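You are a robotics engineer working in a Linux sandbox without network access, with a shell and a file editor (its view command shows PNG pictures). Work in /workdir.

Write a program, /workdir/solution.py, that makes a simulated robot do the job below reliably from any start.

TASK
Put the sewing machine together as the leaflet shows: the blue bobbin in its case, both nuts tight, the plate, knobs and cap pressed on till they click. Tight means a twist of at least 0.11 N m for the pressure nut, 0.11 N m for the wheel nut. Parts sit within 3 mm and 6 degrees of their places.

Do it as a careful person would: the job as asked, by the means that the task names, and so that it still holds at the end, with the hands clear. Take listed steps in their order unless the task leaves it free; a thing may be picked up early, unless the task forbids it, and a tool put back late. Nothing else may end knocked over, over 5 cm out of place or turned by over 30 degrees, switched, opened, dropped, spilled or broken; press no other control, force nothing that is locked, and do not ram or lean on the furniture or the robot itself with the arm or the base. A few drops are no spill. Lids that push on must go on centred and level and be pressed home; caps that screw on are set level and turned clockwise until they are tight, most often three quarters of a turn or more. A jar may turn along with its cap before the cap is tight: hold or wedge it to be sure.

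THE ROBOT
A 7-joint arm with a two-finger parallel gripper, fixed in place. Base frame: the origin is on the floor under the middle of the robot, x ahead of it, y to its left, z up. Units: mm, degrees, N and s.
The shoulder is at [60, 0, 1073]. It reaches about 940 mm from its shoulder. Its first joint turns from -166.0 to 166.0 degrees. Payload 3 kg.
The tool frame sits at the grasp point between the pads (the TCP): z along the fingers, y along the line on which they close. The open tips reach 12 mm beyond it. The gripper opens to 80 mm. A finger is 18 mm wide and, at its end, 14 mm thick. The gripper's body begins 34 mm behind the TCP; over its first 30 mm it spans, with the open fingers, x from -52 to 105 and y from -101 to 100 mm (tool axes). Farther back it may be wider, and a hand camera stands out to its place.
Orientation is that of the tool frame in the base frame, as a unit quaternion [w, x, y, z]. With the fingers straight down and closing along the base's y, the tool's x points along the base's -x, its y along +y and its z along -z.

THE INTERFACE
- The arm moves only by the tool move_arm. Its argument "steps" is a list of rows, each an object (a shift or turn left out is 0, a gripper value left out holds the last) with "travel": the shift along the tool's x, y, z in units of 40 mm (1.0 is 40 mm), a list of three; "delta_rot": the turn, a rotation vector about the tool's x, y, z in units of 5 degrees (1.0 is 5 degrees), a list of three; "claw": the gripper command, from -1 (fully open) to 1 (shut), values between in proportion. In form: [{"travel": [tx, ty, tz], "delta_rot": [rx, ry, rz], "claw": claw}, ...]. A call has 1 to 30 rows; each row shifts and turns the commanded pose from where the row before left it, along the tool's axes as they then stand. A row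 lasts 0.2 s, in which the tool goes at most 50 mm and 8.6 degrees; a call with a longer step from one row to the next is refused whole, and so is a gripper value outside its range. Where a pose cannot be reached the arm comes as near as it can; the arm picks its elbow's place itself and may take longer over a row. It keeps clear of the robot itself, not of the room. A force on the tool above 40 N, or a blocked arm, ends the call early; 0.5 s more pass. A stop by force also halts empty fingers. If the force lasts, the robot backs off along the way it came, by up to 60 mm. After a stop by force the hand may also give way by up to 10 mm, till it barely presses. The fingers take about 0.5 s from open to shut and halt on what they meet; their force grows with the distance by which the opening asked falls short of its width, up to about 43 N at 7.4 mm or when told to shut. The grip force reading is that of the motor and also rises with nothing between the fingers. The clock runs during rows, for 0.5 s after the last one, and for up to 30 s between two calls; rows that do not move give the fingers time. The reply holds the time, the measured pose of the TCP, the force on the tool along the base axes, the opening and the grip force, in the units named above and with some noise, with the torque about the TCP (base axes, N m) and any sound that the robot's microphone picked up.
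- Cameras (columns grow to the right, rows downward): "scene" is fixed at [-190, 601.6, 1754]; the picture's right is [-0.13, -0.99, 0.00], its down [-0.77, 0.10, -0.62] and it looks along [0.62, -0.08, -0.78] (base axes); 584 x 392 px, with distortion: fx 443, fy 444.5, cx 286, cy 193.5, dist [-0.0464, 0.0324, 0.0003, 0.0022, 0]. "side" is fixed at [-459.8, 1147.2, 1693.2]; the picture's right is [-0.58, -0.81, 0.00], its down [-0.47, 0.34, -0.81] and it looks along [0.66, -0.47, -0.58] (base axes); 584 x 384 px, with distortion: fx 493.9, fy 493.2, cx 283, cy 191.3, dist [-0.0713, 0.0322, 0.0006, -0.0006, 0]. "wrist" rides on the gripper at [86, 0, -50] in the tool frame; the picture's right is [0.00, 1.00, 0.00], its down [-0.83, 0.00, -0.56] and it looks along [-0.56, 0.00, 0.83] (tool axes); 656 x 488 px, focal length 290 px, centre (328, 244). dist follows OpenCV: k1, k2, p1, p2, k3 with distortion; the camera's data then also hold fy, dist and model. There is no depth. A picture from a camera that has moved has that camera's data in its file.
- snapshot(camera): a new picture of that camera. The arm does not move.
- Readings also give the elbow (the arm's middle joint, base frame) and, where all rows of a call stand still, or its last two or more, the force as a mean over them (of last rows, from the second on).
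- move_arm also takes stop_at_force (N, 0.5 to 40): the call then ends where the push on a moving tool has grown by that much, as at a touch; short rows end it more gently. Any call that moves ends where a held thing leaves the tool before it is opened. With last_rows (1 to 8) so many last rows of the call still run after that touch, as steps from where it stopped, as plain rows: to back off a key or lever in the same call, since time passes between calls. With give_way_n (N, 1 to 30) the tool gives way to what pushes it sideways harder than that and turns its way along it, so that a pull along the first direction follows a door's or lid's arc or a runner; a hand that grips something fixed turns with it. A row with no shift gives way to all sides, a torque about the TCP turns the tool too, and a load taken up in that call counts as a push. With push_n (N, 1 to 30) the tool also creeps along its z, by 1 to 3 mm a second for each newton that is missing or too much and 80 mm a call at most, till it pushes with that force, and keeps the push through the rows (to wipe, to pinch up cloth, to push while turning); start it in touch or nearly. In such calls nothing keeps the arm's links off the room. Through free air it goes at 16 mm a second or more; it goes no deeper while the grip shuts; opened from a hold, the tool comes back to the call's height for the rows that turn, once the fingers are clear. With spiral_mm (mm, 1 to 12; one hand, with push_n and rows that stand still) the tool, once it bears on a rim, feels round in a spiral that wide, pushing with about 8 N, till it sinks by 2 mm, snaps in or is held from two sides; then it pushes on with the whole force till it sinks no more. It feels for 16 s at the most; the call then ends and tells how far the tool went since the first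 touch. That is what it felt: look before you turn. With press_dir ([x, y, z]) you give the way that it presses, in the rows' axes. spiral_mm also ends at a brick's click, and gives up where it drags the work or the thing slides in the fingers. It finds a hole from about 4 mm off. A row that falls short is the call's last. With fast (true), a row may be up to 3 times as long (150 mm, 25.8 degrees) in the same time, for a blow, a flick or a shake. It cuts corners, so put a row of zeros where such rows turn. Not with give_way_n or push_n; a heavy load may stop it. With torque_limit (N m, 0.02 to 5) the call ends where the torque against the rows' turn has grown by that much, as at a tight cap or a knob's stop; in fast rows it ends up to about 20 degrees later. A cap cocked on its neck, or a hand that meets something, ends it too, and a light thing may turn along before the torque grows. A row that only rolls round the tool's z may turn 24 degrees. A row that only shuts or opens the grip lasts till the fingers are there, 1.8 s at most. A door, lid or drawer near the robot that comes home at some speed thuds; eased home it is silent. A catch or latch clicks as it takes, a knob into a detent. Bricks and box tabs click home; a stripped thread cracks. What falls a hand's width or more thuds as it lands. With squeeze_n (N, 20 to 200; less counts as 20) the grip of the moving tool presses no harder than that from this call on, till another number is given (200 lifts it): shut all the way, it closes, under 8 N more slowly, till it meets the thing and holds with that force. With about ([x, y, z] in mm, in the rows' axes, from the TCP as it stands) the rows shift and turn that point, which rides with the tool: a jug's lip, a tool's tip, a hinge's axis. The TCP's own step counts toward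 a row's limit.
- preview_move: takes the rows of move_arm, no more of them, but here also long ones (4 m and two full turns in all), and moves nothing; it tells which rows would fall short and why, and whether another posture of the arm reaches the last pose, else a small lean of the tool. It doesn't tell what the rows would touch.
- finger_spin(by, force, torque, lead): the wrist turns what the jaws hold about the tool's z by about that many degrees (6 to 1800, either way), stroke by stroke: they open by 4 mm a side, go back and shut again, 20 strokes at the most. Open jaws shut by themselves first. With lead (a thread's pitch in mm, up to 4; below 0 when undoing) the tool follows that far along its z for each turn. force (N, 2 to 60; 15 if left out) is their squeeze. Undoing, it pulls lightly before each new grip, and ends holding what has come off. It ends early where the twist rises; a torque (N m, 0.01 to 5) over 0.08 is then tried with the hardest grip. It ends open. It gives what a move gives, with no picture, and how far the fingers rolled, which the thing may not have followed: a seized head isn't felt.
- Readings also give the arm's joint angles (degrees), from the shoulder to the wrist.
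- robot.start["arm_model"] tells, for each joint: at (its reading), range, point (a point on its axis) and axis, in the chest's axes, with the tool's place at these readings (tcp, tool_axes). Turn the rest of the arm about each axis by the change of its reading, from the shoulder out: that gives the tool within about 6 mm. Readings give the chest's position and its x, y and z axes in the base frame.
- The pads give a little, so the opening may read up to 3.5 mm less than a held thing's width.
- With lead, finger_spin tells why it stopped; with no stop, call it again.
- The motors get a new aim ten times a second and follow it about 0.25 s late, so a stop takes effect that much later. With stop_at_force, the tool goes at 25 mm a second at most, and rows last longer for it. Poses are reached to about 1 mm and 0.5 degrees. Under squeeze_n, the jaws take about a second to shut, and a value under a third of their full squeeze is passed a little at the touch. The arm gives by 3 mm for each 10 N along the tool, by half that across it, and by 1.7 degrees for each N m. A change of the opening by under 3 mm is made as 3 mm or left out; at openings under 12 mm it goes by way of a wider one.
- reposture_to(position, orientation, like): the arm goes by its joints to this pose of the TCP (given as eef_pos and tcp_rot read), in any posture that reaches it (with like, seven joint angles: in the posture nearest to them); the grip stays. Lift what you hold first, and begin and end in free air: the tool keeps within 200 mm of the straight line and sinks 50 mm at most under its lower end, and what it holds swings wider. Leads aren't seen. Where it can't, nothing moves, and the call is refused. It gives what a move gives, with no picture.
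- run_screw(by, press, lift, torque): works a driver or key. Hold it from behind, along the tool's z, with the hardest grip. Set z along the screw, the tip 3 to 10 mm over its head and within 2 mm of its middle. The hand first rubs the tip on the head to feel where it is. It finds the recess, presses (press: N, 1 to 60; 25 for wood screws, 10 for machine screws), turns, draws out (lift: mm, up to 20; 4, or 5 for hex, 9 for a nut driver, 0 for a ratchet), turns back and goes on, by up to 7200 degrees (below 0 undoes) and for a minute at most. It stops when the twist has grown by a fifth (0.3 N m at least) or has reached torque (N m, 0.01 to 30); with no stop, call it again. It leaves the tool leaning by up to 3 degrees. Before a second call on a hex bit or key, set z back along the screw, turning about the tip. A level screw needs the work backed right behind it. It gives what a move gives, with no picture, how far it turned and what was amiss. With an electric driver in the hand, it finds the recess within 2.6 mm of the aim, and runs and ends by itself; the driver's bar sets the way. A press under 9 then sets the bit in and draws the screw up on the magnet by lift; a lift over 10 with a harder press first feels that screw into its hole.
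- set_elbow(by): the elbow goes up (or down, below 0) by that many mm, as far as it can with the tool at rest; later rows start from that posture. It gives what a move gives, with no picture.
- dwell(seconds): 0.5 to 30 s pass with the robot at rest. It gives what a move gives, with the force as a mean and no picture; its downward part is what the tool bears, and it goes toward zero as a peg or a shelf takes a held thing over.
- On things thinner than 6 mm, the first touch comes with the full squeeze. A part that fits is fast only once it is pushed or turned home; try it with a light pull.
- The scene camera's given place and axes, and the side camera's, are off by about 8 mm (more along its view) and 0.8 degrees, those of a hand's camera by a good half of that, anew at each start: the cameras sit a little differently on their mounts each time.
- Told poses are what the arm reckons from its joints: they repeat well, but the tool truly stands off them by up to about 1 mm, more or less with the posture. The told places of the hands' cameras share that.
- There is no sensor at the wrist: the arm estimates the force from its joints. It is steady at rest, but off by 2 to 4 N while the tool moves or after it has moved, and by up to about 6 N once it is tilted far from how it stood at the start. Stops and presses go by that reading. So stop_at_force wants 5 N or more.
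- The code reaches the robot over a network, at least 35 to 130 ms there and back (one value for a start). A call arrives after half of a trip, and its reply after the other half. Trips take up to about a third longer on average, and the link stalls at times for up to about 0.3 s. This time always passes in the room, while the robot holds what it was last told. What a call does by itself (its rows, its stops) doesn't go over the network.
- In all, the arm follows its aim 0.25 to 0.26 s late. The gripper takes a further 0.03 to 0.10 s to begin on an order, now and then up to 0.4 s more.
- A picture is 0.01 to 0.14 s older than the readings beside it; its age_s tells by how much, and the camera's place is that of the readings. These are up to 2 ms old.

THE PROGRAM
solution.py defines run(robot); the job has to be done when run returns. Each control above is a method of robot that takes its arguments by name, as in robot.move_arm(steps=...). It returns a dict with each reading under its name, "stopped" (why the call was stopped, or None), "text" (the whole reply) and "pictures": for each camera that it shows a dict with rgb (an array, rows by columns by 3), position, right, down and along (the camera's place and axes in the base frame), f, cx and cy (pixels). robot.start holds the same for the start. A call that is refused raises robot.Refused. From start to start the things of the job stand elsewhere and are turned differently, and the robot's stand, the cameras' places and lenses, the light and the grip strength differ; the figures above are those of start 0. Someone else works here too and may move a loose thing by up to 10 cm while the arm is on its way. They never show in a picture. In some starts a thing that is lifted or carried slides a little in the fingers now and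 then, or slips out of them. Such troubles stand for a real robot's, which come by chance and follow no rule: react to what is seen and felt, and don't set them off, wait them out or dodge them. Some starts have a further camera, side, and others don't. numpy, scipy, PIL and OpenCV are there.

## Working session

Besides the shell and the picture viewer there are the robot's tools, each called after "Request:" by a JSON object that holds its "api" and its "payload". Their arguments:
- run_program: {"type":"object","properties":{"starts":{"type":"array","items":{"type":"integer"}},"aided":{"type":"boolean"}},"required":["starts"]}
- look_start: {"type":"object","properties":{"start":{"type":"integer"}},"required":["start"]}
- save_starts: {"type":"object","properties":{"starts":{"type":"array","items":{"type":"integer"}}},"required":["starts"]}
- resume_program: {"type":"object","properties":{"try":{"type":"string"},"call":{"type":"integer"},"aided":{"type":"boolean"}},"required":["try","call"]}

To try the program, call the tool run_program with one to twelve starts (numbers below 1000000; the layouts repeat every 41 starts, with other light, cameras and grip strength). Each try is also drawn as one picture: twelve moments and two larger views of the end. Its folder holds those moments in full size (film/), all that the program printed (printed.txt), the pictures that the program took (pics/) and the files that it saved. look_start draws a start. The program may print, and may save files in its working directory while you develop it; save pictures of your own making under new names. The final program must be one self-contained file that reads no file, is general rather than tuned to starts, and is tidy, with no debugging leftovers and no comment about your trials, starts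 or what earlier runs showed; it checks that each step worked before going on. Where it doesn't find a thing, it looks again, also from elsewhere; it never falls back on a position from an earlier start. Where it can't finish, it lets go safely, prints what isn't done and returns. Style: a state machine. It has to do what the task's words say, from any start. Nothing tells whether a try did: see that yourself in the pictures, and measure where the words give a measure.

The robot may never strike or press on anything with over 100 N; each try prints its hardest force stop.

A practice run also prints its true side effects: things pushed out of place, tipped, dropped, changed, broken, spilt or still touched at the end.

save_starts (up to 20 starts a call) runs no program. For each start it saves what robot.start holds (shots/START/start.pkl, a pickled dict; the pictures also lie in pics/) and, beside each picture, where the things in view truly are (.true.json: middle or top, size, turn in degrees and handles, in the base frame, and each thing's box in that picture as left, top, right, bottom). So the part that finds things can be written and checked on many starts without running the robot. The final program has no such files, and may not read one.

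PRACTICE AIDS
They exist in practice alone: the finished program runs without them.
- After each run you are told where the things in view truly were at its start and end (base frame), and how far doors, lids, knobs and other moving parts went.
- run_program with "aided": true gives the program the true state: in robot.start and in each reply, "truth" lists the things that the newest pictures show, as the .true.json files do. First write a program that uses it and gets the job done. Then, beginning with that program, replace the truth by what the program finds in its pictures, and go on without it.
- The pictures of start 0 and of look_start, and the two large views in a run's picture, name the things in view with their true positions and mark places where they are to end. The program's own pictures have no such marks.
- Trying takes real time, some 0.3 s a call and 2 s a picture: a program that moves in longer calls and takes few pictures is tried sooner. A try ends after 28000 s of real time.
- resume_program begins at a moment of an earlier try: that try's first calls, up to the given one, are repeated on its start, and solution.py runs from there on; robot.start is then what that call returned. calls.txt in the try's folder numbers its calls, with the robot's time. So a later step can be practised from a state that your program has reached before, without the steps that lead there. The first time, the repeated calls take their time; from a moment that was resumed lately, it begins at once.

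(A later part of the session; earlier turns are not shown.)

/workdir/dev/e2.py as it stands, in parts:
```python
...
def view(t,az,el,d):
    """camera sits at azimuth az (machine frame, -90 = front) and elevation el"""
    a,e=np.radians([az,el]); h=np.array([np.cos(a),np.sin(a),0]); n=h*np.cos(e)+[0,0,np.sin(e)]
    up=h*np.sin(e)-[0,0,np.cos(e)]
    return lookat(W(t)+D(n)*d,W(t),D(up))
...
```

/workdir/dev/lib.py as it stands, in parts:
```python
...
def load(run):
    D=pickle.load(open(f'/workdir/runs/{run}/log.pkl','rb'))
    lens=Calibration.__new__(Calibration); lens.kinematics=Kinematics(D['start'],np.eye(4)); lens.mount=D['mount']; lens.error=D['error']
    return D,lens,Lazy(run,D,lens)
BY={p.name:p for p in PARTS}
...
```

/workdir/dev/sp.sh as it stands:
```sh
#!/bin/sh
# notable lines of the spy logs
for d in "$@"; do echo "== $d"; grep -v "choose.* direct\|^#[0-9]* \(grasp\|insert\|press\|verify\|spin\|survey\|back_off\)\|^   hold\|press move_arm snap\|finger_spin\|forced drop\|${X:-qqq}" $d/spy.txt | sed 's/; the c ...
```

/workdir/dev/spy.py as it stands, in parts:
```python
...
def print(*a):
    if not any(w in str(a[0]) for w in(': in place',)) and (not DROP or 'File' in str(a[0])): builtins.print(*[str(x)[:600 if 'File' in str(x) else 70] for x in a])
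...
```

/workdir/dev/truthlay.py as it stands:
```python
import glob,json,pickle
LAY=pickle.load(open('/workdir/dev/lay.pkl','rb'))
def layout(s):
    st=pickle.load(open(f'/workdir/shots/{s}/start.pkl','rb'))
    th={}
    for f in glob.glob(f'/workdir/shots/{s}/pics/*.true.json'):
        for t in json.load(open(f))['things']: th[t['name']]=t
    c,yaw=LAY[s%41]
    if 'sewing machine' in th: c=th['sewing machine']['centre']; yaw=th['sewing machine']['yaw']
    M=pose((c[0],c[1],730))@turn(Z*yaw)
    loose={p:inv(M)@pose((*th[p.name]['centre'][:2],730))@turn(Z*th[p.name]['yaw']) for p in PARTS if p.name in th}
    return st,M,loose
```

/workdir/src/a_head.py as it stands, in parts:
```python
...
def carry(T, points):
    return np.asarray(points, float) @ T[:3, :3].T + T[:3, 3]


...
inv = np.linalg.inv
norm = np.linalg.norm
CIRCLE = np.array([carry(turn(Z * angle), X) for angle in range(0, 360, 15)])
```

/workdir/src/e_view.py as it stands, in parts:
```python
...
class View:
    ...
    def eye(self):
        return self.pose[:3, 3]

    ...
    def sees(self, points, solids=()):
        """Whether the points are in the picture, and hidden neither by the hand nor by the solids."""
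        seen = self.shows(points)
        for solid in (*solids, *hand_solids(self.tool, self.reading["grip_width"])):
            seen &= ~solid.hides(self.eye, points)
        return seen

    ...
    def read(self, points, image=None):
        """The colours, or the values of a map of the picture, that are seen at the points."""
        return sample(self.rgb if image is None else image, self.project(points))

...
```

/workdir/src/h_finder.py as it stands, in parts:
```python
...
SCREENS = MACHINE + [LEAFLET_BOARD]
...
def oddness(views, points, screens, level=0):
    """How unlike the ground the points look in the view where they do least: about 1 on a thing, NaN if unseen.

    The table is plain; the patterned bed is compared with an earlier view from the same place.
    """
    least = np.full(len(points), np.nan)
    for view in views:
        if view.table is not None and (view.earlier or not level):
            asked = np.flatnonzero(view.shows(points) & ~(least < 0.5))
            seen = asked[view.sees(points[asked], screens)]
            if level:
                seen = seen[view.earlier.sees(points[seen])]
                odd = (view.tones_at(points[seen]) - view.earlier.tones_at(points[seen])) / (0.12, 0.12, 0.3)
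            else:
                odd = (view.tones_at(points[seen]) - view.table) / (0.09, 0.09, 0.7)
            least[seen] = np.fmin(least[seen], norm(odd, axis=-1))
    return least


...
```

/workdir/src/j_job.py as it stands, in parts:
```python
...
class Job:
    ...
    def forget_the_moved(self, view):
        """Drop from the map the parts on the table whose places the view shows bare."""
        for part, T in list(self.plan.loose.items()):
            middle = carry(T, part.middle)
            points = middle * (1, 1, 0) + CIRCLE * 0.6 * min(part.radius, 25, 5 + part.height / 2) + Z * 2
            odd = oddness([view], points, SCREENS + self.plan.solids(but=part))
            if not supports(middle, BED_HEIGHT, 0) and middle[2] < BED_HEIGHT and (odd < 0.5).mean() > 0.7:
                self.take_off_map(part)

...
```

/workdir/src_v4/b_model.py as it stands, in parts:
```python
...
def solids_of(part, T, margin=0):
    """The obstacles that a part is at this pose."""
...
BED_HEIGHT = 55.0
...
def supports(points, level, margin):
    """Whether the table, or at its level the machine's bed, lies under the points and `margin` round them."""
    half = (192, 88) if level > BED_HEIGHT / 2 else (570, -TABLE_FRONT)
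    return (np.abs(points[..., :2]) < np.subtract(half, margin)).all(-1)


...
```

Request:
{"api": "run_program", "payload": {"starts": [32,26,28,36,37,38], "aided": true}}

```text
start 32: the program ran to its end; ended at 1303 s after 751 calls; force stops 0; side effects: none; picture: runs/033_start32/film.png
truly, at the start (base frame, mm): bobbin case middle [247.0, 571.0, 738.0], turned 158.0 degrees; wound bobbin middle [458.0, 349.0, 736.0], turned -42.0 degrees; presser spring middle [241.0, 689.0, 740.0], turned -116.0 degrees; hand wheel middle [761.0, 122.0, 748.0], turned 155.0 degrees; thread reel middle [369.0, 372.0, 752.0], turned 52.0 degrees; empty bobbin middle [308.0, 435.0, 736.0], turned 33.0 degrees; cover plate middle [387.0, 638.0, 738.0], turned 6.0 degrees; pressure nut middle [320.0, 549.0, 737.0], turned 166.0 degrees; tension knob middle [284.0, 484.0, 740.0], turned -171.0 degrees; stitch knob middle [604.0, 132.0, 741.0], turned 45.0 degrees; wheel nut middle [514.0, 238.0, 738.0], turned -18.0 degrees; reel cap middle [575.0, 201.0, 737.0], turned 59.0 degrees
truly, at the end (base frame, mm): bobbin case middle [464.0, 545.0, 773.0], turned 152.0 degrees; wound bobbin middle [463.0, 545.0, 775.0], turned -119.0 degrees; presser spring middle [528.0, 505.0, 972.0], turned -146.0 degrees; hand wheel middle [707.0, 318.0, 930.0], turned -135.0 degrees; thread reel middle [597.0, 428.0, 980.0], turned -9.0 degrees; empty bobbin middle [663.0, 362.0, 976.0], turned 33.0 degrees; cover plate middle [463.0, 545.0, 790.0], turned -45.0 degrees; pressure nut middle [529.0, 505.0, 989.0], turned 138.0 degrees; tension knob middle [500.0, 473.0, 895.0], turned 135.0 degrees; stitch knob middle [628.0, 331.0, 855.0], turned -45.0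 degrees; wheel nut middle [726.0, 299.0, 930.0], turned 45.0 degrees; reel cap middle [598.0, 428.0, 1010.0], turned 89.0 degrees; sewing machine middle [580.0, 446.0, 872.0], turned -45.0 degrees
bobbin case: it is no longer where it was
wound bobbin: the empty bobbin was taken for it
The machine is put together.
rss 301 cpu 53

start 26: the program ran to its end; ended at 945 s after 451 calls; force stops 0; side effects: none; picture: runs/033_start26/film.png
truly, at the start (base frame, mm): bobbin case middle [256.0, 375.0, 738.0], turned -150.0 degrees; wound bobbin middle [194.0, 773.0, 736.0], turned -112.0 degrees; presser spring middle [222.0, 622.0, 740.0], turned 178.0 degrees; hand wheel middle [741.0, 247.0, 748.0], turned -22.0 degrees; thread reel middle [286.0, 443.0, 752.0], turned -144.0 degrees; empty bobbin middle [167.0, 503.0, 736.0], turned -180.0 degrees; cover plate middle [268.0, 708.0, 738.0], turned 116.0 degrees; pressure nut middle [169.0, 601.0, 737.0], turned 15.0 degrees; tension knob middle [488.0, 184.0, 740.0], turned -119.0 degrees; stitch knob middle [362.0, 301.0, 741.0], turned 3.0 degrees; wheel nut middle [574.0, 206.0, 738.0], turned -154.0 degrees; reel cap middle [497.0, 125.0, 737.0], turned -51.0 degrees; sewing machine middle [474.0, 481.0, 872.0], turned -45.0 degrees
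truly, at the end (base frame, mm): bobbin case middle [357.0, 580.0, 773.0], turned 165.0 degrees; wound bobbin middle [357.0, 580.0, 775.0], turned -172.0 degrees; presser spring middle [423.0, 540.0, 972.0], turned 178.0 degrees; hand wheel middle [601.0, 354.0, 930.0], turned 45.0 degrees; thread reel middle [491.0, 463.0, 980.0], turned -175.0 degrees; empty bobbin middle [557.0, 397.0, 976.0], turned 165.0 degrees; cover plate middle [357.0, 581.0, 790.0], turned 135.0 degrees; pressure nut middle [423.0, 540.0, 989.0], turned 0.0 degrees; tension knob middle [393.0, 508.0, 895.0], turned -45.0 degrees; stitch knob middle [522.0, 366.0, 855.0], turned 135.0 degrees; wheel nut middle [620.0, 334.0, 930.0], turned 45.0 degrees; reel cap middle [491.0, 463.0, 1010.0], turned -21.0 degrees; sewing machine middle [474.0, 481.0, 872.0], turned -45.0 degrees
The machine is put together.
rss 310 cpu 51

start 28: the program ran to its end; ended at 979 s after 470 calls; force stops 0; side effects: none; picture: runs/033_start28/film.png
truly, at the start (base frame, mm): bobbin case middle [276.0, 419.0, 738.0], turned -73.0 degrees; wound bobbin middle [216.0, 480.0, 736.0], turned -65.0 degrees; presser spring middle [313.0, 744.0, 740.0], turned 48.0 degrees; hand wheel middle [657.0, 146.0, 748.0], turned 33.0 degrees; thread reel middle [475.0, 133.0, 752.0], turned 145.0 degrees; empty bobbin middle [244.0, 700.0, 736.0], turned -3.0 degrees; cover plate middle [78.0, 683.0, 738.0], turned 143.0 degrees; pressure nut middle [371.0, 354.0, 737.0], turned 146.0 degrees; tension knob middle [261.0, 755.0, 740.0], turned 157.0 degrees; stitch knob middle [552.0, 198.0, 741.0], turned 90.0 degrees; wheel nut middle [472.0, 244.0, 738.0], turned 8.0 degrees; reel cap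 middle [576.0, 295.0, 737.0], turned -107.0 degrees
truly, at the end (base frame, mm): bobbin case middle [322.0, 615.0, 773.0], turned -164.0 degrees; wound bobbin middle [321.0, 616.0, 775.0], turned -110.0 degrees; presser spring middle [388.0, 576.0, 972.0], turned 33.0 degrees; hand wheel middle [566.0, 389.0, 930.0], turned 45.0 degrees; thread reel middle [456.0, 499.0, 980.0], turned -140.0 degrees; empty bobbin middle [522.0, 433.0, 976.0], turned -18.0 degrees; cover plate middle [322.0, 616.0, 790.0], turned -45.0 degrees; pressure nut middle [388.0, 576.0, 989.0], turned 174.0 degrees; tension knob middle [358.0, 543.0, 895.0], turned -45.0 degrees; stitch knob middle [486.0, 402.0, 855.0], turned 135.0 degrees; wheel nut middle [585.0, 370.0, 930.0], turned 45.0 degrees; reel cap middle [456.0, 499.0, 1010.0], turned -91.0 degrees; sewing machine middle [438.0, 516.0, 872.0], turned -45.0 degrees
bobbin case: it is not between the fingers
The machine is put together.
rss 306 cpu 69

start 36: the program ran to its end; ended at 1899 s after 1066 calls; force stops 0; side effects: none; picture: runs/033_start36/film.png
truly, at the start (base frame, mm): bobbin case middle [288.0, 716.0, 738.0], turned 102.0 degrees; wound bobbin middle [299.0, 647.0, 736.0], turned 128.0 degrees; presser spring middle [345.0, 701.0, 740.0], turned 57.0 degrees; hand wheel middle [617.0, 224.0, 748.0], turned -50.0 degrees; thread reel middle [742.0, 266.0, 752.0], turned -65.0 degrees; empty bobbin middle [344.0, 446.0, 736.0], turned 27.0 degrees; cover plate middle [208.0, 561.0, 738.0], turned -148.0 degrees; pressure nut middle [269.0, 455.0, 737.0], turned 166.0 degrees; tension knob middle [526.0, 153.0, 740.0], turned 94.0 degrees; stitch knob middle [392.0, 404.0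, 741.0], turned -84.0 degrees; wheel nut middle [437.0, 322.0, 738.0], turned 69.0 degrees; reel cap middle [781.0, 151.0, 737.0], turned -46.0 degrees
truly, at the end (base frame, mm): bobbin case middle [393.0, 616.0, 773.0], turned 72.0 degrees; wound bobbin middle [393.0, 616.0, 775.0], turned 103.0 degrees; presser spring middle [459.0, 576.0, 972.0], turned 27.0 degrees; hand wheel middle [636.0, 389.0, 930.0], turned 45.0 degrees; thread reel middle [527.0, 498.0, 980.0], turned -19.0 degrees; empty bobbin middle [592.0, 433.0, 976.0], turned -3.0 degrees; cover plate middle [392.0, 616.0, 790.0], turned 135.0 degrees; pressure nut middle [458.0, 576.0, 989.0], turned 150.0 degrees; tension knob middle [429.0, 543.0, 895.0], turned 135.0 degrees; stitch knob middle [557.0, 402.0, 855.0], turned 135.0 degrees; wheel nut middle [655.0, 370.0, 930.0], turned 45.0 degrees; reel cap middle [527.0, 499.0, 1010.0], turned -25.0 degrees; sewing machine middle [509.0, 516.0, 872.0], turned -45.0 degrees
wound bobbin: it is no longer where it was
cover plate: a move was stopped: stopped in row 7: the held thing left
stitch knob: the arm was stopped on its way: the held thing left the t
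empty bobbin: the hand cannot get at it
The machine is put together.
rss 355 cpu 286

start 37: the program ran to its end; ended at 822 s after 424 calls; force stops 1, the hardest at 40 N; side effects: none; picture: runs/033_start37/film.png
truly, at the start (base frame, mm): bobbin case middle [356.0, 554.0, 738.0], turned 125.0 degrees; wound bobbin middle [326.0, 462.0, 736.0], turned -62.0 degrees; presser spring middle [448.0, 334.0, 740.0], turned 65.0 degrees; hand wheel middle [809.0, 54.0, 748.0], turned -25.0 degrees; thread reel middle [554.0, 177.0, 752.0], turned 132.0 degrees; empty bobbin middle [356.0, 633.0, 736.0], turned -134.0 degrees; cover plate middle [265.0, 524.0, 738.0], turned -149.0 degrees; pressure nut middle [761.0, 192.0, 737.0], turned -168.0 degrees; tension knob middle [414.0, 408.0, 740.0], turned 169.0 degrees; stitch knob middle [622.0, 119.0, 741.0], turned 80.0 degrees; wheel nut middle [845.0, 199.0, 738.0], turned 166.0 degrees; reel cap middle [530.0, 275.0, 737.0], turned -67.0 degrees
truly, at the end (base frame, mm): bobbin case middle [499.0, 509.0, 773.0], turned 94.0 degrees; wound bobbin middle [498.0, 510.0, 775.0], turned -91.0 degrees; presser spring middle [564.0, 470.0, 972.0], turned 94.0 degrees; hand wheel middle [743.0, 283.0, 930.0], turned 44.0 degrees; thread reel middle [554.0, 177.0, 752.0], turned 132.0 degrees; empty bobbin middle [356.0, 633.0, 736.0], turned -134.0 degrees; cover plate middle [499.0, 510.0, 790.0], turned 135.0 degrees; pressure nut middle [564.0, 470.0, 989.0], turned -168.0 degrees; tension knob middle [535.0, 437.0, 895.0], turned -45.0 degrees; stitch knob middle [663.0, 296.0, 855.0], turned -45.0 degrees; wheel nut middle [873.0, 376.0, 738.0], turned -155.0 degrees; reel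 cap middle [530.0, 275.0, 737.0], turned -67.0 degrees; sewing machine middle [615.0, 410.0, 872.0], turned -45.0 degrees
wheel nut: the arm was stopped on its way: the held thing left the too
wheel nut: the hand cannot get at it
wheel nut: the hand cannot get at it
wheel nut: the hand cannot get at it
wheel nut: the hand cannot get at it
Not done: wheel nut, empty bobbin, thread reel, reel cap
rss 260 cpu 101

start 38: the program ran to its end; ended at 951 s after 464 calls; force stops 0; side effects: none; picture: runs/033_start38/film.png
truly, at the start (base frame, mm): bobbin case middle [335.0, 657.0, 738.0], turned -139.0 degrees; wound bobbin middle [199.0, 378.0, 736.0], turned -136.0 degrees; presser spring middle [296.0, 311.0, 740.0], turned -105.0 degrees; hand wheel middle [672.0, 153.0, 748.0], turned -48.0 degrees; thread reel middle [532.0, 90.0, 752.0], turned 130.0 degrees; empty bobbin middle [253.0, 685.0, 736.0], turned 14.0 degrees; cover plate middle [219.0, 603.0, 738.0], turned -25.0 degrees; pressure nut middle [257.0, 417.0, 737.0], turned 41.0 degrees; tension knob middle [507.0, 160.0, 740.0], turned -114.0 degrees; stitch knob middle [324.0, 253.0, 741.0], turned -174.0 degrees; wheel nut middle [454.0, 186.0, 738.0], turned 33.0 degrees; reel cap middle [226.0, 303.0, 737.0], turned -17.0 degrees
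truly, at the end (base frame, mm): bobbin case middle [357.0, 510.0, 773.0], turned -169.0 degrees; wound bobbin middle [357.0, 509.0, 775.0], turned 176.0 degrees; presser spring middle [423.0, 470.0, 972.0], turned -90.0 degrees; hand wheel middle [601.0, 283.0, 930.0], turned -135.0 degrees; thread reel middle [492.0, 392.0, 980.0], turned -169.0 degrees; empty bobbin middle [557.0, 327.0, 976.0], turned -30.0 degrees; cover plate middle [357.0, 510.0, 790.0], turned -45.0 degrees; pressure nut middle [423.0, 470.0, 989.0], turned 26.0 degrees; tension knob middle [393.0, 437.0, 895.0], turned -45.0 degrees; stitch knob middle [522.0, 296.0, 855.0], turned 135.0 degrees; wheel nut middle [620.0, 264.0, 930.0], turned 45.0 degrees; reel cap middle [491.0, 392.0, 1010.0], turned -77.0 degrees; sewing machine middle [474.0, 410.0, 872.0], turned -45.0 degrees
wound bobbin: it is no longer where it was
The machine is put together.
rss 296 cpu 46
```

```bash
cd /workdir; X=suspect N=30 dev/sp.sh runs/033_start37 runs/033_start36; grep -h -B1 -A2 "40\b.*N\|force" runs/033_start37/spy.txt runs/032_start35/spy.txt | cut -c1-200 | head -20; cat src/c_kin.py
```

```text
== runs/033_start37
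 SLID bobbin case t4 est [ 0 0 -0] -0.0 true [-2 -0.41 0.25] 0
 SLIP wheel nut carried 8.4..10.1 s at [266 -9 199]
 #314 bring reposture_to thud the held thing left the tool
 TROUBLE bring the arm was stopped on its way: the held thing left the tool 600.2 
 !moved wheel nut [312 13 8] -> [207 158 8] tilt 180 in search_seat
#322 search_seat wheel nut [-1.46 -1.37 5.4 ] 0.14 2v true [-191.95 -158.35 0.73] 180
 EXAMINED wheel nut 2 v r15 0.39 [205 159 8] 180 true [207 158 8] 180
#342 search wheel nut took 28 missing []
 TROUBLE choose the hand cannot get at it 638.5 
#342 search_seat wheel nut [-1.46 -1.37 5.4 ] 0.14 2v true [-191.95 -158.35 0.73] 180
 EXAMINED wheel nut 2 v r15 0.39 [205 159 8] 180 true [207 158 8] 180
#362 search wheel nut took 42 missing []
 TROUBLE choose the hand cannot get at it 680.9 
#362 search_seat wheel nut [-1.46 -1.37 5.4 ] 0.14 2v true [-191.95 -158.35 0.73] 180
 EXAMINED wheel nut 2 v r15 0.43 [205 159 8] 180 true [207 158 8] 180
#382 search wheel nut took 41 missing []
 TROUBLE choose the hand cannot get at it 721.5 
#382 search_seat wheel nut [-1.46 -1.37 5.4 ] 0.14 2v true [-191.95 -158.35 0.73] 180
 EXAMINED wheel nut 2 v r15 0.40 [205 159 8] 180 true [207 158 8] 180
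#401 search wheel nut took 52 missing []
 TROUBLE choose the hand cannot get at it 773.1 
#401 search_seat wheel nut [-1.46 -1.37 5.4 ] 0.14 2v true [-191.95 -158.35 0.73] 180
 EXAMINED wheel nut 2 v r15 0.43 [205 159 8] 180 true [207 158 8] 180
#421 search wheel nut took 44 missing []
== runs/033_start36
 !moved wound bobbin [-243 -57 6] -> [-304 8 6] tilt 0 in approach
 TROUBLE approach it is no longer where it was 111.2 (0.09, ([7.3, 4.6, 0 ]), 12)
#65 search_seat wound bobbin [0.3 0.4 0.1] 0.54 2v true [-0.51 0.04 -0.1 ] 0
 EXAMINED wound bobbin 3 v r9 0.56 [-303 9 6] 0 true [-304 8 6] 0
#91 search wound bobbin took 47 missing []
 SLIP cover plate carried 0.0..2.1 s at [-246 -182 73]
 #130 lift move_arm stopped in row 7: the held thing left the tool {'stopped in row 7': 'the held thing left the tool'}
 TROUBLE lift a move was stopped: stopped in row 7: the held thing left the tool 209.5 
#132 search_seat cover plate [ 0.18 -0.1 0.26] 0.71 2v true [-0.51 0.04 -0.05] 0
 EXAMINED cover plate 3 v r7 0.53 [-247 -180 8] 0 true [-248 -180 8] 0
#157 search cover plate took 61 missing []
 SLID cover plate t5 est [-0 0 -5.36] -0.0 true [-0.2 0.67 -6.3 ] 0
 SLIP stitch knob carried 2.0..3.6 s at [ 18 -156 82]
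 #273 bring reposture_to the held thing left the tool
 TROUBLE bring the arm was stopped on its way: the held thing left the tool 570.7 
#274 search_seat stitch knob [ 0.18 0.14 -0.47] 0.60 2v true [-1.29 -0.17 -0.3 ] 0
 !moved stitch knob [ -5 -162 11] -> [ -27 -217 11] tilt 180 in search
 EXAMINED wheel nut 1 v r7 0.10 [-579 118 8] 0 true [ 85 -188 8] 0
 EXAMINED stitch knob 3 v r17 0.44 [ -26 -217 11] 180 true [ -27 -217 11] 180
#307 search stitch knob took 81 missing []
#307 choose stitch knob lean 150 ASIDE 100 cost 0.7
#324 set_down stitch knob 
 !moved stitch knob [ -27 -217 11] -> [-224 -194 19] tilt 90 in search
 EXAMINED wheel nut 3 v r11 0.48 [ 86 -189 8] 0 true [ 85 -188 8] 0
 EXAMINED wheel nut 3 v r16 0.55 [ 85 -188 8] 0 true [ 85 -188 8] 0
 EXAMINED empty bobbin 3 v r21 0.10 [ 186 -270 10] 90 true [ -69 -167 6] 0
 EXAMINED stitch knob 3 v r15 0.34 [-223 -195 19] 90 true [-224 -194 19] 90
 EXAMINED empty bobbin 3 v r21 0.12 [ 329 -271 10] 90 true [ -69 -167 6] 0
 EXAMINED empty bobbin 3 v r6 0.25 [-119 -10 66] 90 true [ -69 -167 6] 0
 EXAMINED empty bobbin 3 v r5 0.37 [-129 -10 66] 90 true [ -69 -167 6] 0
#217 insert stitch knob h1.3 F[0.3  0.92 1.2 ] off[0. 0.]
   #218 press move_arm snap stopped in row 14: the force on the tool passed its limit at 40 N (the readings are from after the stop); the  {'stopped in row 14': 'the force on the tool passed its limit
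#219 press stitch knob h-2.6 F[3.2  2.41 1.98] off[0. 0.]
#228 verify stitch knob [-0.5   0.34  1.25] 0.65 2v true [ 0.05 -0.53 -0.21] 90
--
#129 insert cover plate h1.4 F[ 1.84 -0.    0.9 ] off[0. 0.]
   #130 press move_arm snap stopped in row 14: the force on the tool passed its limit at 40 N (the readings are from after the stop); the  {'stopped in row 14': 'the force on the tool passed its limit
#131 press cover plate h-2.2 F[ 2.33 -0.64  0.1 ] off[0. 0.]
#142 verify cover plate [ 0.21 -0.3  -0.97] 0.74 2v true [-0.15 -0.08 -0.48] 0

# ---------------------------------------------------------------- kinematics and clearance

def shell(x0, x1, y0, y1, z0, z1, radius):
    """Balls (x, y, z, radius) that line the inside of a box."""
    spans = [np.linspace(a + radius, b - radius, int(np.ceil((b - a - 2 * radius) / (2.2 * radius))) + 1)
             for a, b in ((x0, x1), (y0, y1), (z0, z1))]
    points = lattice(*spans)
    outer = ((points == points.min(0)) | (points == points.max(0))).any(1)
    return np.column_stack([points[outer], np.full(outer.sum(), radius)])


HAND = np.vstack([
    shell(-19, 19, -101, 101, -51, -37, 7),
    shell(-29, 29, -102, 102, -60, -43, 8),
    shell(-35, 35, -104, 104, -126, -51, 14),
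    shell(-53, -26, -17, 17, -100, -44, 6),      # block opposite the camera
    shell(78, 108, -19, 19, -88, -51, 7),        # camera
    shell(28, 88, -16, 16, -112, -72, 14),       # its bracket
])
FINGER = np.vstack([shell(-9, 9, 0, 14, -8, 12, 3), shell(-10, 10, 0, 20, -22, -6, 4), shell(-10, 10, 0, 26, -36, -20, 5)])
# Link, middle (from the shoulder, with all joints at zero) and radius.
ARM = np.array([
    (3, 0, 0, 100, 60), (3, 0, 0, 170, 60), (3, 0, 0, 240, 60),
    (3, 82.5, -55, 316, 60), (3, 82.5, 0, 316, 60), (3, 82.5, 55, 316, 60),
    (5, 0, 0, 390, 60), (5, 0, 0, 440, 60), (5, 0, 0, 490, 60), (5, 0, 25, 540, 52),
    (5, 0, 60, 580, 45), (5, 0, 80, 620, 40), (5, 0, 85, 660, 42), (5, 0, 70, 700, 58),
    (6, 0, 0, 700, 56), (6, -45, 0, 700, 52), (6, -88, 0, 680, 52), (6, -88, 0, 730, 50),
    (7, -88, 0, 772, 50), (7, -88, 0, 790, 47),
])


def fingers(opening):
    one = FINGER + (0, opening / 2, 0, 0)
    return np.vstack([one, one * (1, -1, 1, 1)])


def balls_of(part, T):
    """Balls that fill a part at T."""
    size = min(part.radius, part.height / 2)
    points = np.vstack([CIRCLE[::2] * (part.radius - size) + Z * z for z in (size, part.height - size)])
    return np.column_stack([carry(T, points), np.full(len(points), size + 2)])


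def gap(points, radii, obstacles):
    """The least distance from each set of balls (sets x balls x 3) to the obstacles, up to 60 mm."""
    points = points.astype(np.float32)
    low, high = points.min(1) - radii.max() - 60, points.max(1) + radii.max() + 60
    least = np.full(len(points), 60.0)
    for solid in obstacles:
        near = ((low < solid.middle + solid.reach) & (high > solid.middle - solid.reach)).all(1)
        if near.any():
            least[near] = np.minimum(least[near], (solid.distance(points[near]) - radii).min(1))
    return least


def tool_gap(tools, balls, obstacles):
    """The same for balls that ride with the tool, at each of its poses."""
    points = balls[:, :3] @ tools[:, :3, :3].transpose(0, 2, 1) + tools[:, None, :3, 3]
    return gap(points, balls[:, 3], obstacles)


class Kinematics:
    """The arm model, for many postures at once, in the frame that `origin` gives in the base."""

    def __init__(self, start, origin):
        model = start["arm_model"]
        chest = inv(origin) @ pose(start["chest position"], square(np.array(start["chest axes"]).T))
        self.low, self.high = np.array(model["range"]).T
        self.points = carry(chest, model["point"])
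        self.axes = unit(model["axis"]) @ chest[:3, :3].T
        at_zero = self.links(-np.array([model["at"]]))[0]
        self.tool = at_zero[7] @ chest @ pose(model["tcp"], square(np.array(model["tool_axes"]).T))
        self.points = np.array([carry(T, p) for T, p in zip(at_zero, self.points)])
        self.axes = np.array([T[:3, :3] @ a for T, a in zip(at_zero, self.axes)])
        self.shoulder = self.points[0]
        self.ahead = chest[:3, :3]
        self.balls = ARM[:, 1:4] @ self.ahead.T + self.shoulder
        self.mast = rod(*carry(inv(origin), [(-160, 168, 700), (-160, 168, 1650)]), 30)
        self.trunk = rod(self.shoulder - Z * 1000, self.shoulder + Z * 60, 170)

    def links(self, q):
        """How far each link is displaced by these joint angles."""
        K = np.cross(np.eye(3), self.axes[:, None])
        angle = np.radians(q)[..., None, None]
        steps = np.zeros((len(q), 7, 4, 4))
        steps[..., :3, :3] = np.eye(3) + np.sin(angle) * K + (1 - np.cos(angle)) * (K @ K)
        steps[..., :3, 3] = self.points - (steps[..., :3, :3] @ self.points[..., None])[..., 0]
        steps[..., 3, 3] = 1
        links = [np.tile(np.eye(4), (len(q), 1, 1))]
        for j in range(7):
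            links.append(links[-1] @ steps[:, j])
        return np.stack(links, 1)

    def forward(self, q):
        return self.links(np.atleast_2d(q))[:, 7] @ self.tool

    def jacobian(self, q):
        links = self.links(q)
        tools = links[:, 7] @ self.tool
        axes = (links[:, :7, :3, :3] @ self.axes[..., None])[..., 0]
        points = (links[:, :7, :3, :3] @ self.points[..., None])[..., 0] + links[:, :7, :3, 3]
        columns = np.concatenate([np.cross(axes, tools[:, None, :3, 3] - points), 200 * axes], -1)
        return tools, columns.transpose(0, 2, 1)

    def within_reach(self, tools):
        """Whether the stretched arm can bring its wrist to where these tool poses need it."""
        toward = self.shoulder - tools[..., :3, 3] + 207 * tools[..., :3, 2]
        along = (toward * tools[..., :3, 2]).sum(-1)
        return np.hypot(along, np.sqrt((toward ** 2).sum(-1) - along ** 2) - 88) < 722

    def strain(self, q):
        """How awkward a posture is: near the joints' ends, stretched, or with the elbow aside."""
        near = np.maximum(25 - np.minimum(q - self.low, self.high - q), 0) / 12
        stretched = np.maximum(55 - q[..., 3], 0) / 15
        return (near ** 2).sum(-1) + stretched ** 2 + (q[..., 2] / 70) ** 2 + (q[..., 4] / 160) ** 2

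    def solve(self, goals, q, rounds=20, relax=0):
        """Joint angles for the goals, from the seeds q; the first `relax` rounds also ease the posture."""
        q = np.array(q, float)
        low, high = self.low + 4, self.high - 4
        low[3] = 28
        for n in range(rounds + 1):
            tools, J = self.jacobian(q)
            twist = np.radians(turn_of(goals[:, :3, :3] @ tools[:, :3, :3].transpose(0, 2, 1)))
            miss = np.column_stack([goals[:, :3, 3] - tools[:, :3, 3], 200 * twist])
            size = norm(miss, axis=1)
            if n == rounds or (n >= relax and size.max() < 0.05):
                return q, size < 0.5
            miss *= np.minimum(1, 120 / (size + 1e-9))[:, None]
            ease = np.zeros_like(q)
            if n < relax:
                slope = self.strain(q[:, None] + np.eye(7)) - self.strain(q[:, None] - np.eye(7))
                ease = np.radians(np.clip(-120 * slope, -6, 6))
            free = np.ones_like(q)
            for _ in range(2):
                Jf = J * free[:, None]
                rest = miss[..., None] - Jf @ ease[..., None]
                Jt = Jf.transpose(0, 2, 1)
                step = np.degrees((Jt @ np.linalg.solve(Jf @ Jt + 60 * np.eye(6), rest))[..., 0] + ease * free)
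                free = free * ~(((q <= low) & (step < 0)) | ((q >= high) & (step > 0)))
            q = np.clip(q + step * free, low, high)

    def postures(self, goals):
        """Easy postures for the goals: which goal each one reaches, and its joint angles."""
        local = (goals[:, :3, 3] - 200 * goals[:, :3, 2] - self.shoulder) @ self.ahead
        bearing = np.degrees(np.arctan2(local[:, 1], local[:, 0]))
        seeds = np.array([(-0.7 * j3, 15, j3, 100, j5, 100, j7) for j3, j5 in ((0, 0), (35, -70), (-35, 70))
                          for j7 in (-150, -45, 60)], float)
        index = np.repeat(np.arange(len(goals)), len(seeds))
        q = np.tile(seeds, (len(goals), 1))
        q[:, 0] += bearing[index]
        q, reached = self.solve(goals[index], q, rounds=36, relax=24)
        index, q = index[reached], q[reached]
        _, distinct = np.unique(np.column_stack([index, np.round(q / 25)]), axis=0, return_index=True)
        return index[distinct], q[distinct]

    def arm_gap(self, q, obstacles):
        links = self.links(q)[:, ARM[:, 0].astype(int)]
        points = (links[..., :3, :3] @ self.balls[..., None])[..., 0] + links[..., :3, 3]
        tools = self.forward(q)
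        return np.minimum(gap(points, ARM[:, 4], obstacles + [self.mast]), tool_gap(tools, HAND, [self.mast, self.trunk]))

    def follow(self, tracks, obstacles):
        """For tracks of tool poses (tracks x poses): which can be gone through, from what posture, at what cost."""
        index, first = self.postures(tracks[:, -1])
        if not len(index):
            return index, first, np.zeros(0)
        q, cost, good = first, np.zeros(len(index)), np.ones(len(index), bool)
        for k in reversed(range(tracks.shape[1])):
            before = q
            q, reached = self.solve(tracks[index, k], q)
            room = self.arm_gap(q, obstacles)
            good &= reached & (room > 12) & (np.abs(q - before).max(1) < 45)
            cost = np.maximum(cost, self.strain(q) + (np.maximum(45 - room, 0) / 15) ** 2)
        return index[good], q[good], cost[good]
```

```bash
cd /workdir; X=qqqq N=200 dev/sp.sh runs/033_start36 | sed -n '14,100p' | grep -v "suspect.* 0\.[12]" | cut -c1-130
```

```text
#157 search cover plate took 61 missing []
 SLID cover plate t5 est [-0 0 -5.36] -0.0 true [-0.2 0.67 -6.3 ] 0
 SLIP stitch knob carried 2.0..3.6 s at [ 18 -156 82]
 #273 bring reposture_to the held thing left the tool
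 TROUBLE bring the arm was stopped on its way: the held thing left the tool 570.7 
#274 search_seat stitch knob [ 0.18 0.14 -0.47] 0.60 2v true [-1.29 -0.17 -0.3 ] 0
 !moved stitch knob [ -5 -162 11] -> [ -27 -217 11] tilt 180 in search
 suspect stitch knob 3 v r17 0.31 [ -26 -216 11] 180 true [ -27 -217 11] 180
 suspect stitch knob 1 v r9 0.30 [-576 25 19] 90 true [ -27 -217 11] 180
 suspect stitch knob 1 v r7 0.31 [-574 -31 19] 90 true [ -27 -217 11] 180
 suspect stitch knob 1 v r7 0.39 [-575 114 19] 90 true [ -27 -217 11] 180
 EXAMINED wheel nut 1 v r7 0.10 [-579 118 8] 0 true [ 85 -188 8] 0
 EXAMINED stitch knob 3 v r17 0.44 [ -26 -217 11] 180 true [ -27 -217 11] 180
#307 search stitch knob took 81 missing []
#307 choose stitch knob lean 150 ASIDE 100 cost 0.7
#324 set_down stitch knob 
 !moved stitch knob [ -27 -217 11] -> [-224 -194 19] tilt 90 in search
 suspect wheel nut 3 v r16 0.33 [ 86 -188 8] 0 true [ 85 -188 8] 0
 suspect wheel nut 3 v r11 0.33 [ 86 -188 8] 0 true [ 85 -188 8] 0
 EXAMINED wheel nut 3 v r11 0.48 [ 86 -189 8] 0 true [ 85 -188 8] 0
 EXAMINED wheel nut 3 v r16 0.55 [ 85 -188 8] 0 true [ 85 -188 8] 0
 EXAMINED empty bobbin 3 v r21 0.10 [ 186 -270 10] 90 true [ -69 -167 6] 0
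 EXAMINED stitch knob 3 v r15 0.34 [-223 -195 19] 90 true [-224 -194 19] 90
 EXAMINED empty bobbin 3 v r21 0.12 [ 329 -271 10] 90 true [ -69 -167 6] 0
 suspect empty bobbin 3 v r6 0.38 [-122 -6 66] 90 true [ -69 -167 6] 0
 suspect empty bobbin 3 v r5 0.37 [-122 -6 66] 90 true [ -69 -167 6] 0
 EXAMINED empty bobbin 3 v r6 0.25 [-119 -10 66] 90 true [ -69 -167 6] 0
 EXAMINED empty bobbin 3 v r5 0.37 [-129 -10 66] 90 true [ -69 -167 6] 0
#449 search stitch knob took 245 missing []
#449 choose stitch knob lean 60 ASIDE 10 cost 0.5
#468 set_down stitch knob 
 !moved stitch knob [-224 -194 19] -> [-218 -186 11] tilt 0 in search
 suspect stitch knob 3 v r18 0.33 [-217 -185 11] 0 true [-218 -186 11] 0
 suspect stitch knob 1 v r9 0.38 [436 -76 11] 0 true [-218 -186 11] 0
 EXAMINED reel cap 3 v r9 0.52 [449 -67 8] 0 true [449 -66 7] 0
 EXAMINED stitch knob 3 v r18 0.43 [-218 -185 11] 0 true [-218 -186 11] 0
#506 search stitch knob took 66 missing []
#927 stroke wheel nut 
 TROUBLE choose the hand cannot get at it 1705.4 
#941 search_seat empty bobbin [-0.63 -0.1 -0.18] 0.58 2v true [-0.3 0.13 -1.32] 90
 suspect empty bobbin 3 v r10 0.64 [ -68 -166 6] 0 true [ -69 -167 6] 0
 EXAMINED empty bobbin 3 v r10 0.56 [ -68 -167 6] 0 true [ -69 -167 6] 0
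#969 search empty bobbin took 60 missing []
```

```bash
cd /workdir; cat > dev/f1.py <<'E'
exec(open('/workdir/dev/lib.py').read())
for run in sys.argv[1:]:
    try: D,lens,V=load(run)
    except Exception: continue
    truth={}; o=[]
    for k,l in enumerate(D['log']):
        for t in l['truth'] or []: truth[t['name']]=carry(inv(D['origin']),t['centre'])
        if not l['name'].startswith(('approach','search ','verify')): continue
        v=V[k]; loose={BY[n]:T for n,T in l['loose'].items()}
        for part,T in loose.items():
            middle=carry(T,part.middle)
            if supports(middle,BED_HEIGHT,0) or middle[2]>BED_HEIGHT: continue
            sol=SCREENS+[s for p,TT in {**loose,**{BY[n]:BY[n].seat for n in l['mounted']}}.items() if p is not part for s in solids_of(p,TT)]
            ring=middle*(1,1,0)+CIRCLE*0.6*min(part.radius,25,5+part.height/2)
            a=(oddness([v],ring+Z*2,sol)<.5).mean(); b=(oddness([v],ring+Z*min(2*middle[2],20),sol)<.5).mean()
            gone=norm(truth[part.name]-middle)>8
            if a>.7 or (gone and a>.3): o.append(f"{part.name} {'GONE' if gone else 'there'} {a:.2f} {b:.2f}")
    print(run[4:],o)
E
python3 dev/f1.py $(cd runs; ls -d 030_* 032_* 033_*)
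```

```text
start16 ['wheel nut there 0.75 0.00']
start18 []
start19 []
start20 ['empty bobbin GONE 1.00 1.00']
start21 ['tension knob GONE 1.00 1.00']
start8 ['wheel nut there 0.92 0.00']
start22 []
start30 []
start31 []
start32 []
start33 []
start34 []
start35 ['wheel nut there 0.71 0.00']
start26 ['thread reel GONE 1.00 1.00']
start28 ['wheel nut there 0.83 0.00']
start32 ['bobbin case GONE 1.00 1.00']
start36 ['wound bobbin GONE 1.00 1.00', 'wheel nut there 0.75 0.00', 'empty bobbin there 1.00 1.00']
start37 []
start38 ['wound bobbin GONE 1.00 1.00']
```

```bash
cd /workdir; python3 - <<'E'
p='src/j_job.py'; s=open(p).read()
s=s.replace("""            points = middle * (1, 1, 0) + CIRCLE * 0.6 * min(part.radius, 25, 5 + part.height / 2) + Z * 2
""","""            ring = middle * (1, 1, 0) + CIRCLE * 0.6 * min(part.radius, 25, 5 + part.height / 2)
            points = np.vstack([ring + Z * 2, ring + Z * min(2 * middle[2], 20)])
""")
open(p,'w').write(s)
p='src/h_finder.py'; s=open(p).read()
s=s.replace("""                seen = seen[view.earlier.sees(points[seen])]
""","""                rays = points[seen] - view.eye
                behind = view.eye + rays * (level + 2 - view.eye[2]) / rays[:, 2:]
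                seen = seen[view.earlier.sees(points[seen]) & view.sees(behind, screens)]
""")
open(p,'w').write(s)
E
sh dev/mk.sh dev/spy.py
```

```text
(no output)
```

Request:
{"api": "run_program", "payload": {"starts": [45,46,50,53,58,64], "aided": true}}

```text
start 45: the program ran to its end; ended at 898 s after 419 calls; force stops 0; side effects: none; picture: runs/034_start45/film.png
truly, at the start (base frame, mm): bobbin case middle [361.0, 628.0, 738.0], turned -174.0 degrees; wound bobbin middle [318.0, 764.0, 736.0], turned -93.0 degrees; presser spring middle [318.0, 361.0, 740.0], turned -171.0 degrees; hand wheel middle [798.0, 69.0, 748.0], turned 139.0 degrees; thread reel middle [452.0, 225.0, 752.0], turned -82.0 degrees; empty bobbin middle [234.0, 390.0, 736.0], turned -113.0 degrees; cover plate middle [179.0, 601.0, 738.0], turned 44.0 degrees; pressure nut middle [228.0, 521.0, 737.0], turned -88.0 degrees; tension knob middle [525.0, 146.0, 740.0], turned -56.0 degrees; stitch knob middle [413.0, 318.0, 741.0], turned 11.0 degrees; wheel nut middle [776.0, 390.0, 738.0], turned 99.0 degrees; reel cap middle [672.0, 180.0, 737.0], turned 51.0 degrees; sewing machine middle [544.0, 410.0, 872.0], turned -45.0 degrees
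truly, at the end (base frame, mm): bobbin case middle [428.0, 510.0, 773.0], turned 156.0 degrees; wound bobbin middle [428.0, 509.0, 775.0], turned -169.0 degrees; presser spring middle [494.0, 470.0, 972.0], turned -155.0 degrees; hand wheel middle [672.0, 283.0, 930.0], turned -136.0 degrees; thread reel middle [452.0, 225.0, 752.0], turned -82.0 degrees; empty bobbin middle [234.0, 390.0, 736.0], turned -113.0 degrees; cover plate middle [428.0, 510.0, 790.0], turned -45.0 degrees; pressure nut middle [494.0, 470.0, 989.0], turned -135.0 degrees; tension knob middle [464.0, 437.0, 895.0], turned -45.0 degrees; stitch knob middle [592.0, 296.0, 855.0], turned 135.0 degrees; wheel nut middle [776.0, 390.0, 738.0], turned 99.0 degrees; reel cap middle [672.0, 180.0, 737.0], turned 51.0 degrees; sewing machine middle [544.0, 410.0, 872.0], turned -45.0 degrees
pressure nut: a move was stopped: stopped in row 7: the held thing lef
wheel nut: the hand cannot get at it
wheel nut: the hand cannot get at it
wheel nut: the hand cannot get at it
wheel nut: the hand cannot get at it
Not done: wheel nut, empty bobbin, thread reel, reel cap
rss 284 cpu 190

start 46: the program ran to its end; ended at 1363 s after 779 calls; force stops 0; side effects: none; picture: runs/034_start46/film.png
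truly, at the start (base frame, mm): bobbin case middle [278.0, 823.0, 738.0], turned -41.0 degrees; wound bobbin middle [264.0, 535.0, 736.0], turned 56.0 degrees; presser spring middle [212.0, 591.0, 740.0], turned -161.0 degrees; hand wheel middle [843.0, 374.0, 748.0], turned -39.0 degrees; thread reel middle [371.0, 428.0, 752.0], turned 46.0 degrees; empty bobbin middle [335.0, 749.0, 736.0], turned 77.0 degrees; cover plate middle [249.0, 665.0, 738.0], turned 20.0 degrees; pressure nut middle [345.0, 700.0, 737.0], turned -145.0 degrees; tension knob middle [381.0, 501.0, 740.0], turned 171.0 degrees; stitch knob middle [451.0, 400.0, 741.0], turned 158.0 degrees; wheel nut middle [648.0, 222.0, 738.0], turned 107.0 degrees; reel cap middle [723.0, 348.0, 737.0], turned -108.0 degrees; sewing machine middle [544.0, 552.0, 872.0], turned -45.0 degrees
truly, at the end (base frame, mm): bobbin case middle [428.0, 651.0, 773.0], turned -72.0 degrees; wound bobbin middle [427.0, 652.0, 775.0], turned 27.0 degrees; presser spring middle [493.0, 611.0, 972.0], turned -131.0 degrees; hand wheel middle [672.0, 424.0, 930.0], turned 45.0 degrees; thread reel middle [562.0, 534.0, 980.0], turned 76.0 degrees; empty bobbin middle [628.0, 468.0, 976.0], turned 62.0 degrees; cover plate middle [428.0, 651.0, 790.0], turned -45.0 degrees; pressure nut middle [494.0, 611.0, 989.0], turned -161.0 degrees; tension knob middle [464.0, 579.0, 895.0], turned 135.0 degrees; stitch knob middle [592.0, 437.0, 855.0], turned -45.0 degrees; wheel nut middle [691.0, 405.0, 930.0], turned 45.0 degrees; reel cap middle [562.0, 534.0, 1010.0], turned -92.0 degrees; sewing machine middle [544.0, 552.0, 872.0], turned -45.0 degrees
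The machine is put together.
rss 300 cpu 59

start 50: the program ran to its end; ended at 1193 s after 725 calls; force stops 1, the hardest at 40 N; side effects: none; picture: runs/034_start50/film.png
truly, at the start (base frame, mm): bobbin case middle [583.0, 436.0, 738.0], turned -144.0 degrees; wound bobbin middle [541.0, 256.0, 736.0], turned -89.0 degrees; presser spring middle [617.0, 111.0, 740.0], turned 149.0 degrees; hand wheel middle [895.0, -281.0, 748.0], turned 143.0 degrees; thread reel middle [560.0, -266.0, 752.0], turned -130.0 degrees; empty bobbin middle [823.0, 342.0, 736.0], turned 3.0 degrees; cover plate middle [697.0, 419.0, 738.0], turned -95.0 degrees; pressure nut middle [594.0, -81.0, 737.0], turned 94.0 degrees; tension knob middle [637.0, 173.0, 740.0], turned -43.0 degrees; stitch knob middle [574.0, 175.0, 741.0], turned 160.0 degrees; wheel nut middle [576.0, 64.0, 738.0], turned 119.0 degrees; reel cap middle [658.0, -263.0, 737.0], turned 87.0 degrees
truly, at the end (base frame, mm): bobbin case middle [763.0, 208.0, 773.0], turned 171.0 degrees; wound bobbin middle [762.0, 207.0, 775.0], turned -134.0 degrees; presser spring middle [781.0, 133.0, 972.0], turned 120.0 degrees; hand wheel middle [775.0, -125.0, 930.0], turned 180.0 degrees; thread reel middle [775.0, 30.0, 980.0], turned -55.0 degrees; empty bobbin middle [775.0, -63.0, 976.0], turned -20.0 degrees; cover plate middle [763.0, 208.0, 790.0], turned 90.0 degrees; pressure nut middle [781.0, 133.0, 989.0], turned 66.0 degrees; tension knob middle [737.0, 131.0, 895.0], turned -90.0 degrees; stitch knob middle [728.0, -60.0, 855.0], turned -90.0 degrees; wheel nut middle [775.0, -152.0, 930.0], turned 180.0 degrees; reel cap middle [775.0, 30.0, 1010.0], turned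 118.0 degrees; sewing machine middle [775.0, 55.0, 872.0], turned -90.0 degrees
The machine is put together.
rss 245 cpu 41

start 53: the program ran to its end; ended at 967 s after 452 calls; force stops 0; side effects: none; picture: runs/034_start53/film.png
truly, at the start (base frame, mm): bobbin case middle [205.0, 461.0, 738.0], turned -66.0 degrees; wound bobbin middle [281.0, 728.0, 736.0], turned 52.0 degrees; presser spring middle [27.0, 628.0, 740.0], turned -97.0 degrees; hand wheel middle [617.0, 240.0, 748.0], turned -89.0 degrees; thread reel middle [473.0, 146.0, 752.0], turned 48.0 degrees; empty bobbin middle [145.0, 647.0, 736.0], turned -1.0 degrees; cover plate middle [186.0, 715.0, 738.0], turned -167.0 degrees; pressure nut middle [74.0, 529.0, 737.0], turned 35.0 degrees; tension knob middle [190.0, 391.0, 740.0], turned 103.0 degrees; stitch knob middle [590.0, 62.0, 741.0], turned -167.0 degrees; wheel nut middle [525.0, 179.0, 738.0], turned 52.0 degrees; reel cap middle [360.0, 326.0, 737.0], turned 115.0 degrees; sewing machine middle [403.0, 481.0, 872.0], turned -45.0 degrees
truly, at the end (base frame, mm): bobbin case middle [287.0, 581.0, 773.0], turned -126.0 degrees; wound bobbin middle [287.0, 581.0, 775.0], turned 7.0 degrees; presser spring middle [353.0, 540.0, 972.0], turned -112.0 degrees; hand wheel middle [530.0, 354.0, 930.0], turned -135.0 degrees; thread reel middle [421.0, 463.0, 980.0], turned 107.0 degrees; empty bobbin middle [486.0, 398.0, 976.0], turned -16.0 degrees; cover plate middle [286.0, 581.0, 790.0], turned 135.0 degrees; pressure nut middle [352.0, 540.0, 989.0], turned 5.0 degrees; tension knob middle [323.0, 508.0, 895.0], turned 135.0 degrees; stitch knob middle [451.0, 366.0, 855.0], turned -45.0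 degrees; wheel nut middle [549.0, 335.0, 930.0], turned 45.0 degrees; reel cap middle [421.0, 463.0, 1010.0], turned 129.0 degrees; sewing machine middle [403.0, 481.0, 872.0], turned -45.0 degrees
reel cap: it is no longer where it was
The machine is put together.
rss 276 cpu 52

start 58: the program ran to its end; ended at 1135 s after 512 calls; force stops 0; side effects: none; picture: runs/034_start58/film.png
truly, at the start (base frame, mm): bobbin case middle [320.0, 490.0, 738.0], turned -63.0 degrees; wound bobbin middle [367.0, 787.0, 736.0], turned 55.0 degrees; presser spring middle [282.0, 765.0, 740.0], turned -152.0 degrees; hand wheel middle [758.0, 227.0, 748.0], turned -77.0 degrees; thread reel middle [711.0, 349.0, 752.0], turned 37.0 degrees; empty bobbin middle [307.0, 726.0, 736.0], turned -145.0 degrees; cover plate middle [172.0, 601.0, 738.0], turned 61.0 degrees; pressure nut middle [232.0, 771.0, 737.0], turned 54.0 degrees; tension knob middle [261.0, 524.0, 740.0], turned 105.0 degrees; stitch knob middle [363.0, 417.0, 741.0], turned 144.0 degrees; wheel nut middle [494.0, 277.0, 738.0], turned -87.0 degrees; reel cap middle [566.0, 199.0, 737.0], turned 63.0 degrees
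truly, at the end (base frame, mm): bobbin case middle [357.0, 651.0, 773.0], turned -141.0 degrees; wound bobbin middle [357.0, 651.0, 775.0], turned -20.0 degrees; presser spring middle [423.0, 611.0, 972.0], turned 163.0 degrees; hand wheel middle [601.0, 424.0, 930.0], turned 42.0 degrees; thread reel middle [492.0, 533.0, 980.0], turned 67.0 degrees; empty bobbin middle [557.0, 468.0, 976.0], turned 179.0 degrees; cover plate middle [357.0, 651.0, 790.0], turned -45.0 degrees; pressure nut middle [423.0, 611.0, 989.0], turned 51.0 degrees; tension knob middle [393.0, 579.0, 895.0], turned 135.0 degrees; stitch knob middle [522.0, 437.0, 855.0], turned -45.0 degrees; wheel nut middle [620.0, 405.0, 930.0], turned -135.0 degrees; reel cap middle [491.0, 534.0, 1010.0], turned 108.0 degrees; sewing machine middle [474.0, 552.0, 872.0], turned -45.0 degrees
hand wheel: a move was stopped: stopped in row 7: the held thing left 
The machine is put together.
rss 341 cpu 128

start 64: the program ran to its end; ended at 954 s after 464 calls; force stops 0; side effects: none; picture: runs/034_start64/film.png
truly, at the start (base frame, mm): bobbin case middle [5.0, 715.0, 738.0], turned -84.0 degrees; wound bobbin middle [164.0, 833.0, 736.0], turned -132.0 degrees; presser spring middle [142.0, 775.0, 740.0], turned -70.0 degrees; hand wheel middle [690.0, 472.0, 748.0], turned -66.0 degrees; thread reel middle [521.0, 379.0, 752.0], turned 65.0 degrees; empty bobbin middle [135.0, 728.0, 736.0], turned 13.0 degrees; cover plate middle [58.0, 790.0, 738.0], turned 16.0 degrees; pressure nut middle [366.0, 392.0, 737.0], turned 175.0 degrees; tension knob middle [167.0, 579.0, 740.0], turned -69.0 degrees; stitch knob middle [313.0, 489.0, 741.0], turned -74.0 degrees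; wheel nut middle [539.0, 248.0, 738.0], turned 149.0 degrees; reel cap middle [437.0, 342.0, 737.0], turned 14.0 degrees; sewing machine middle [403.0, 622.0, 872.0], turned -45.0 degrees
truly, at the end (base frame, mm): bobbin case middle [286.0, 722.0, 773.0], turned -129.0 degrees; wound bobbin middle [287.0, 721.0, 775.0], turned 153.0 degrees; presser spring middle [352.0, 682.0, 972.0], turned -70.0 degrees; hand wheel middle [530.0, 495.0, 930.0], turned -135.0 degrees; thread reel middle [421.0, 604.0, 980.0], turned 110.0 degrees; empty bobbin middle [486.0, 539.0, 976.0], turned -2.0 degrees; cover plate middle [286.0, 722.0, 790.0], turned -45.0 degrees; pressure nut middle [352.0, 682.0, 989.0], turned -125.0 degrees; tension knob middle [323.0, 649.0, 895.0], turned 135.0 degrees; stitch knob middle [451.0, 508.0, 855.0], turned 135.0 degrees; wheel nut middle [549.0, 476.0, 930.0], turned -135.0 degrees; reel cap middle [421.0, 605.0, 1010.0], turned 28.0 degrees; sewing machine middle [403.0, 622.0, 872.0], turned -45.0 degrees
The machine is put together.
rss 298 cpu 53
```

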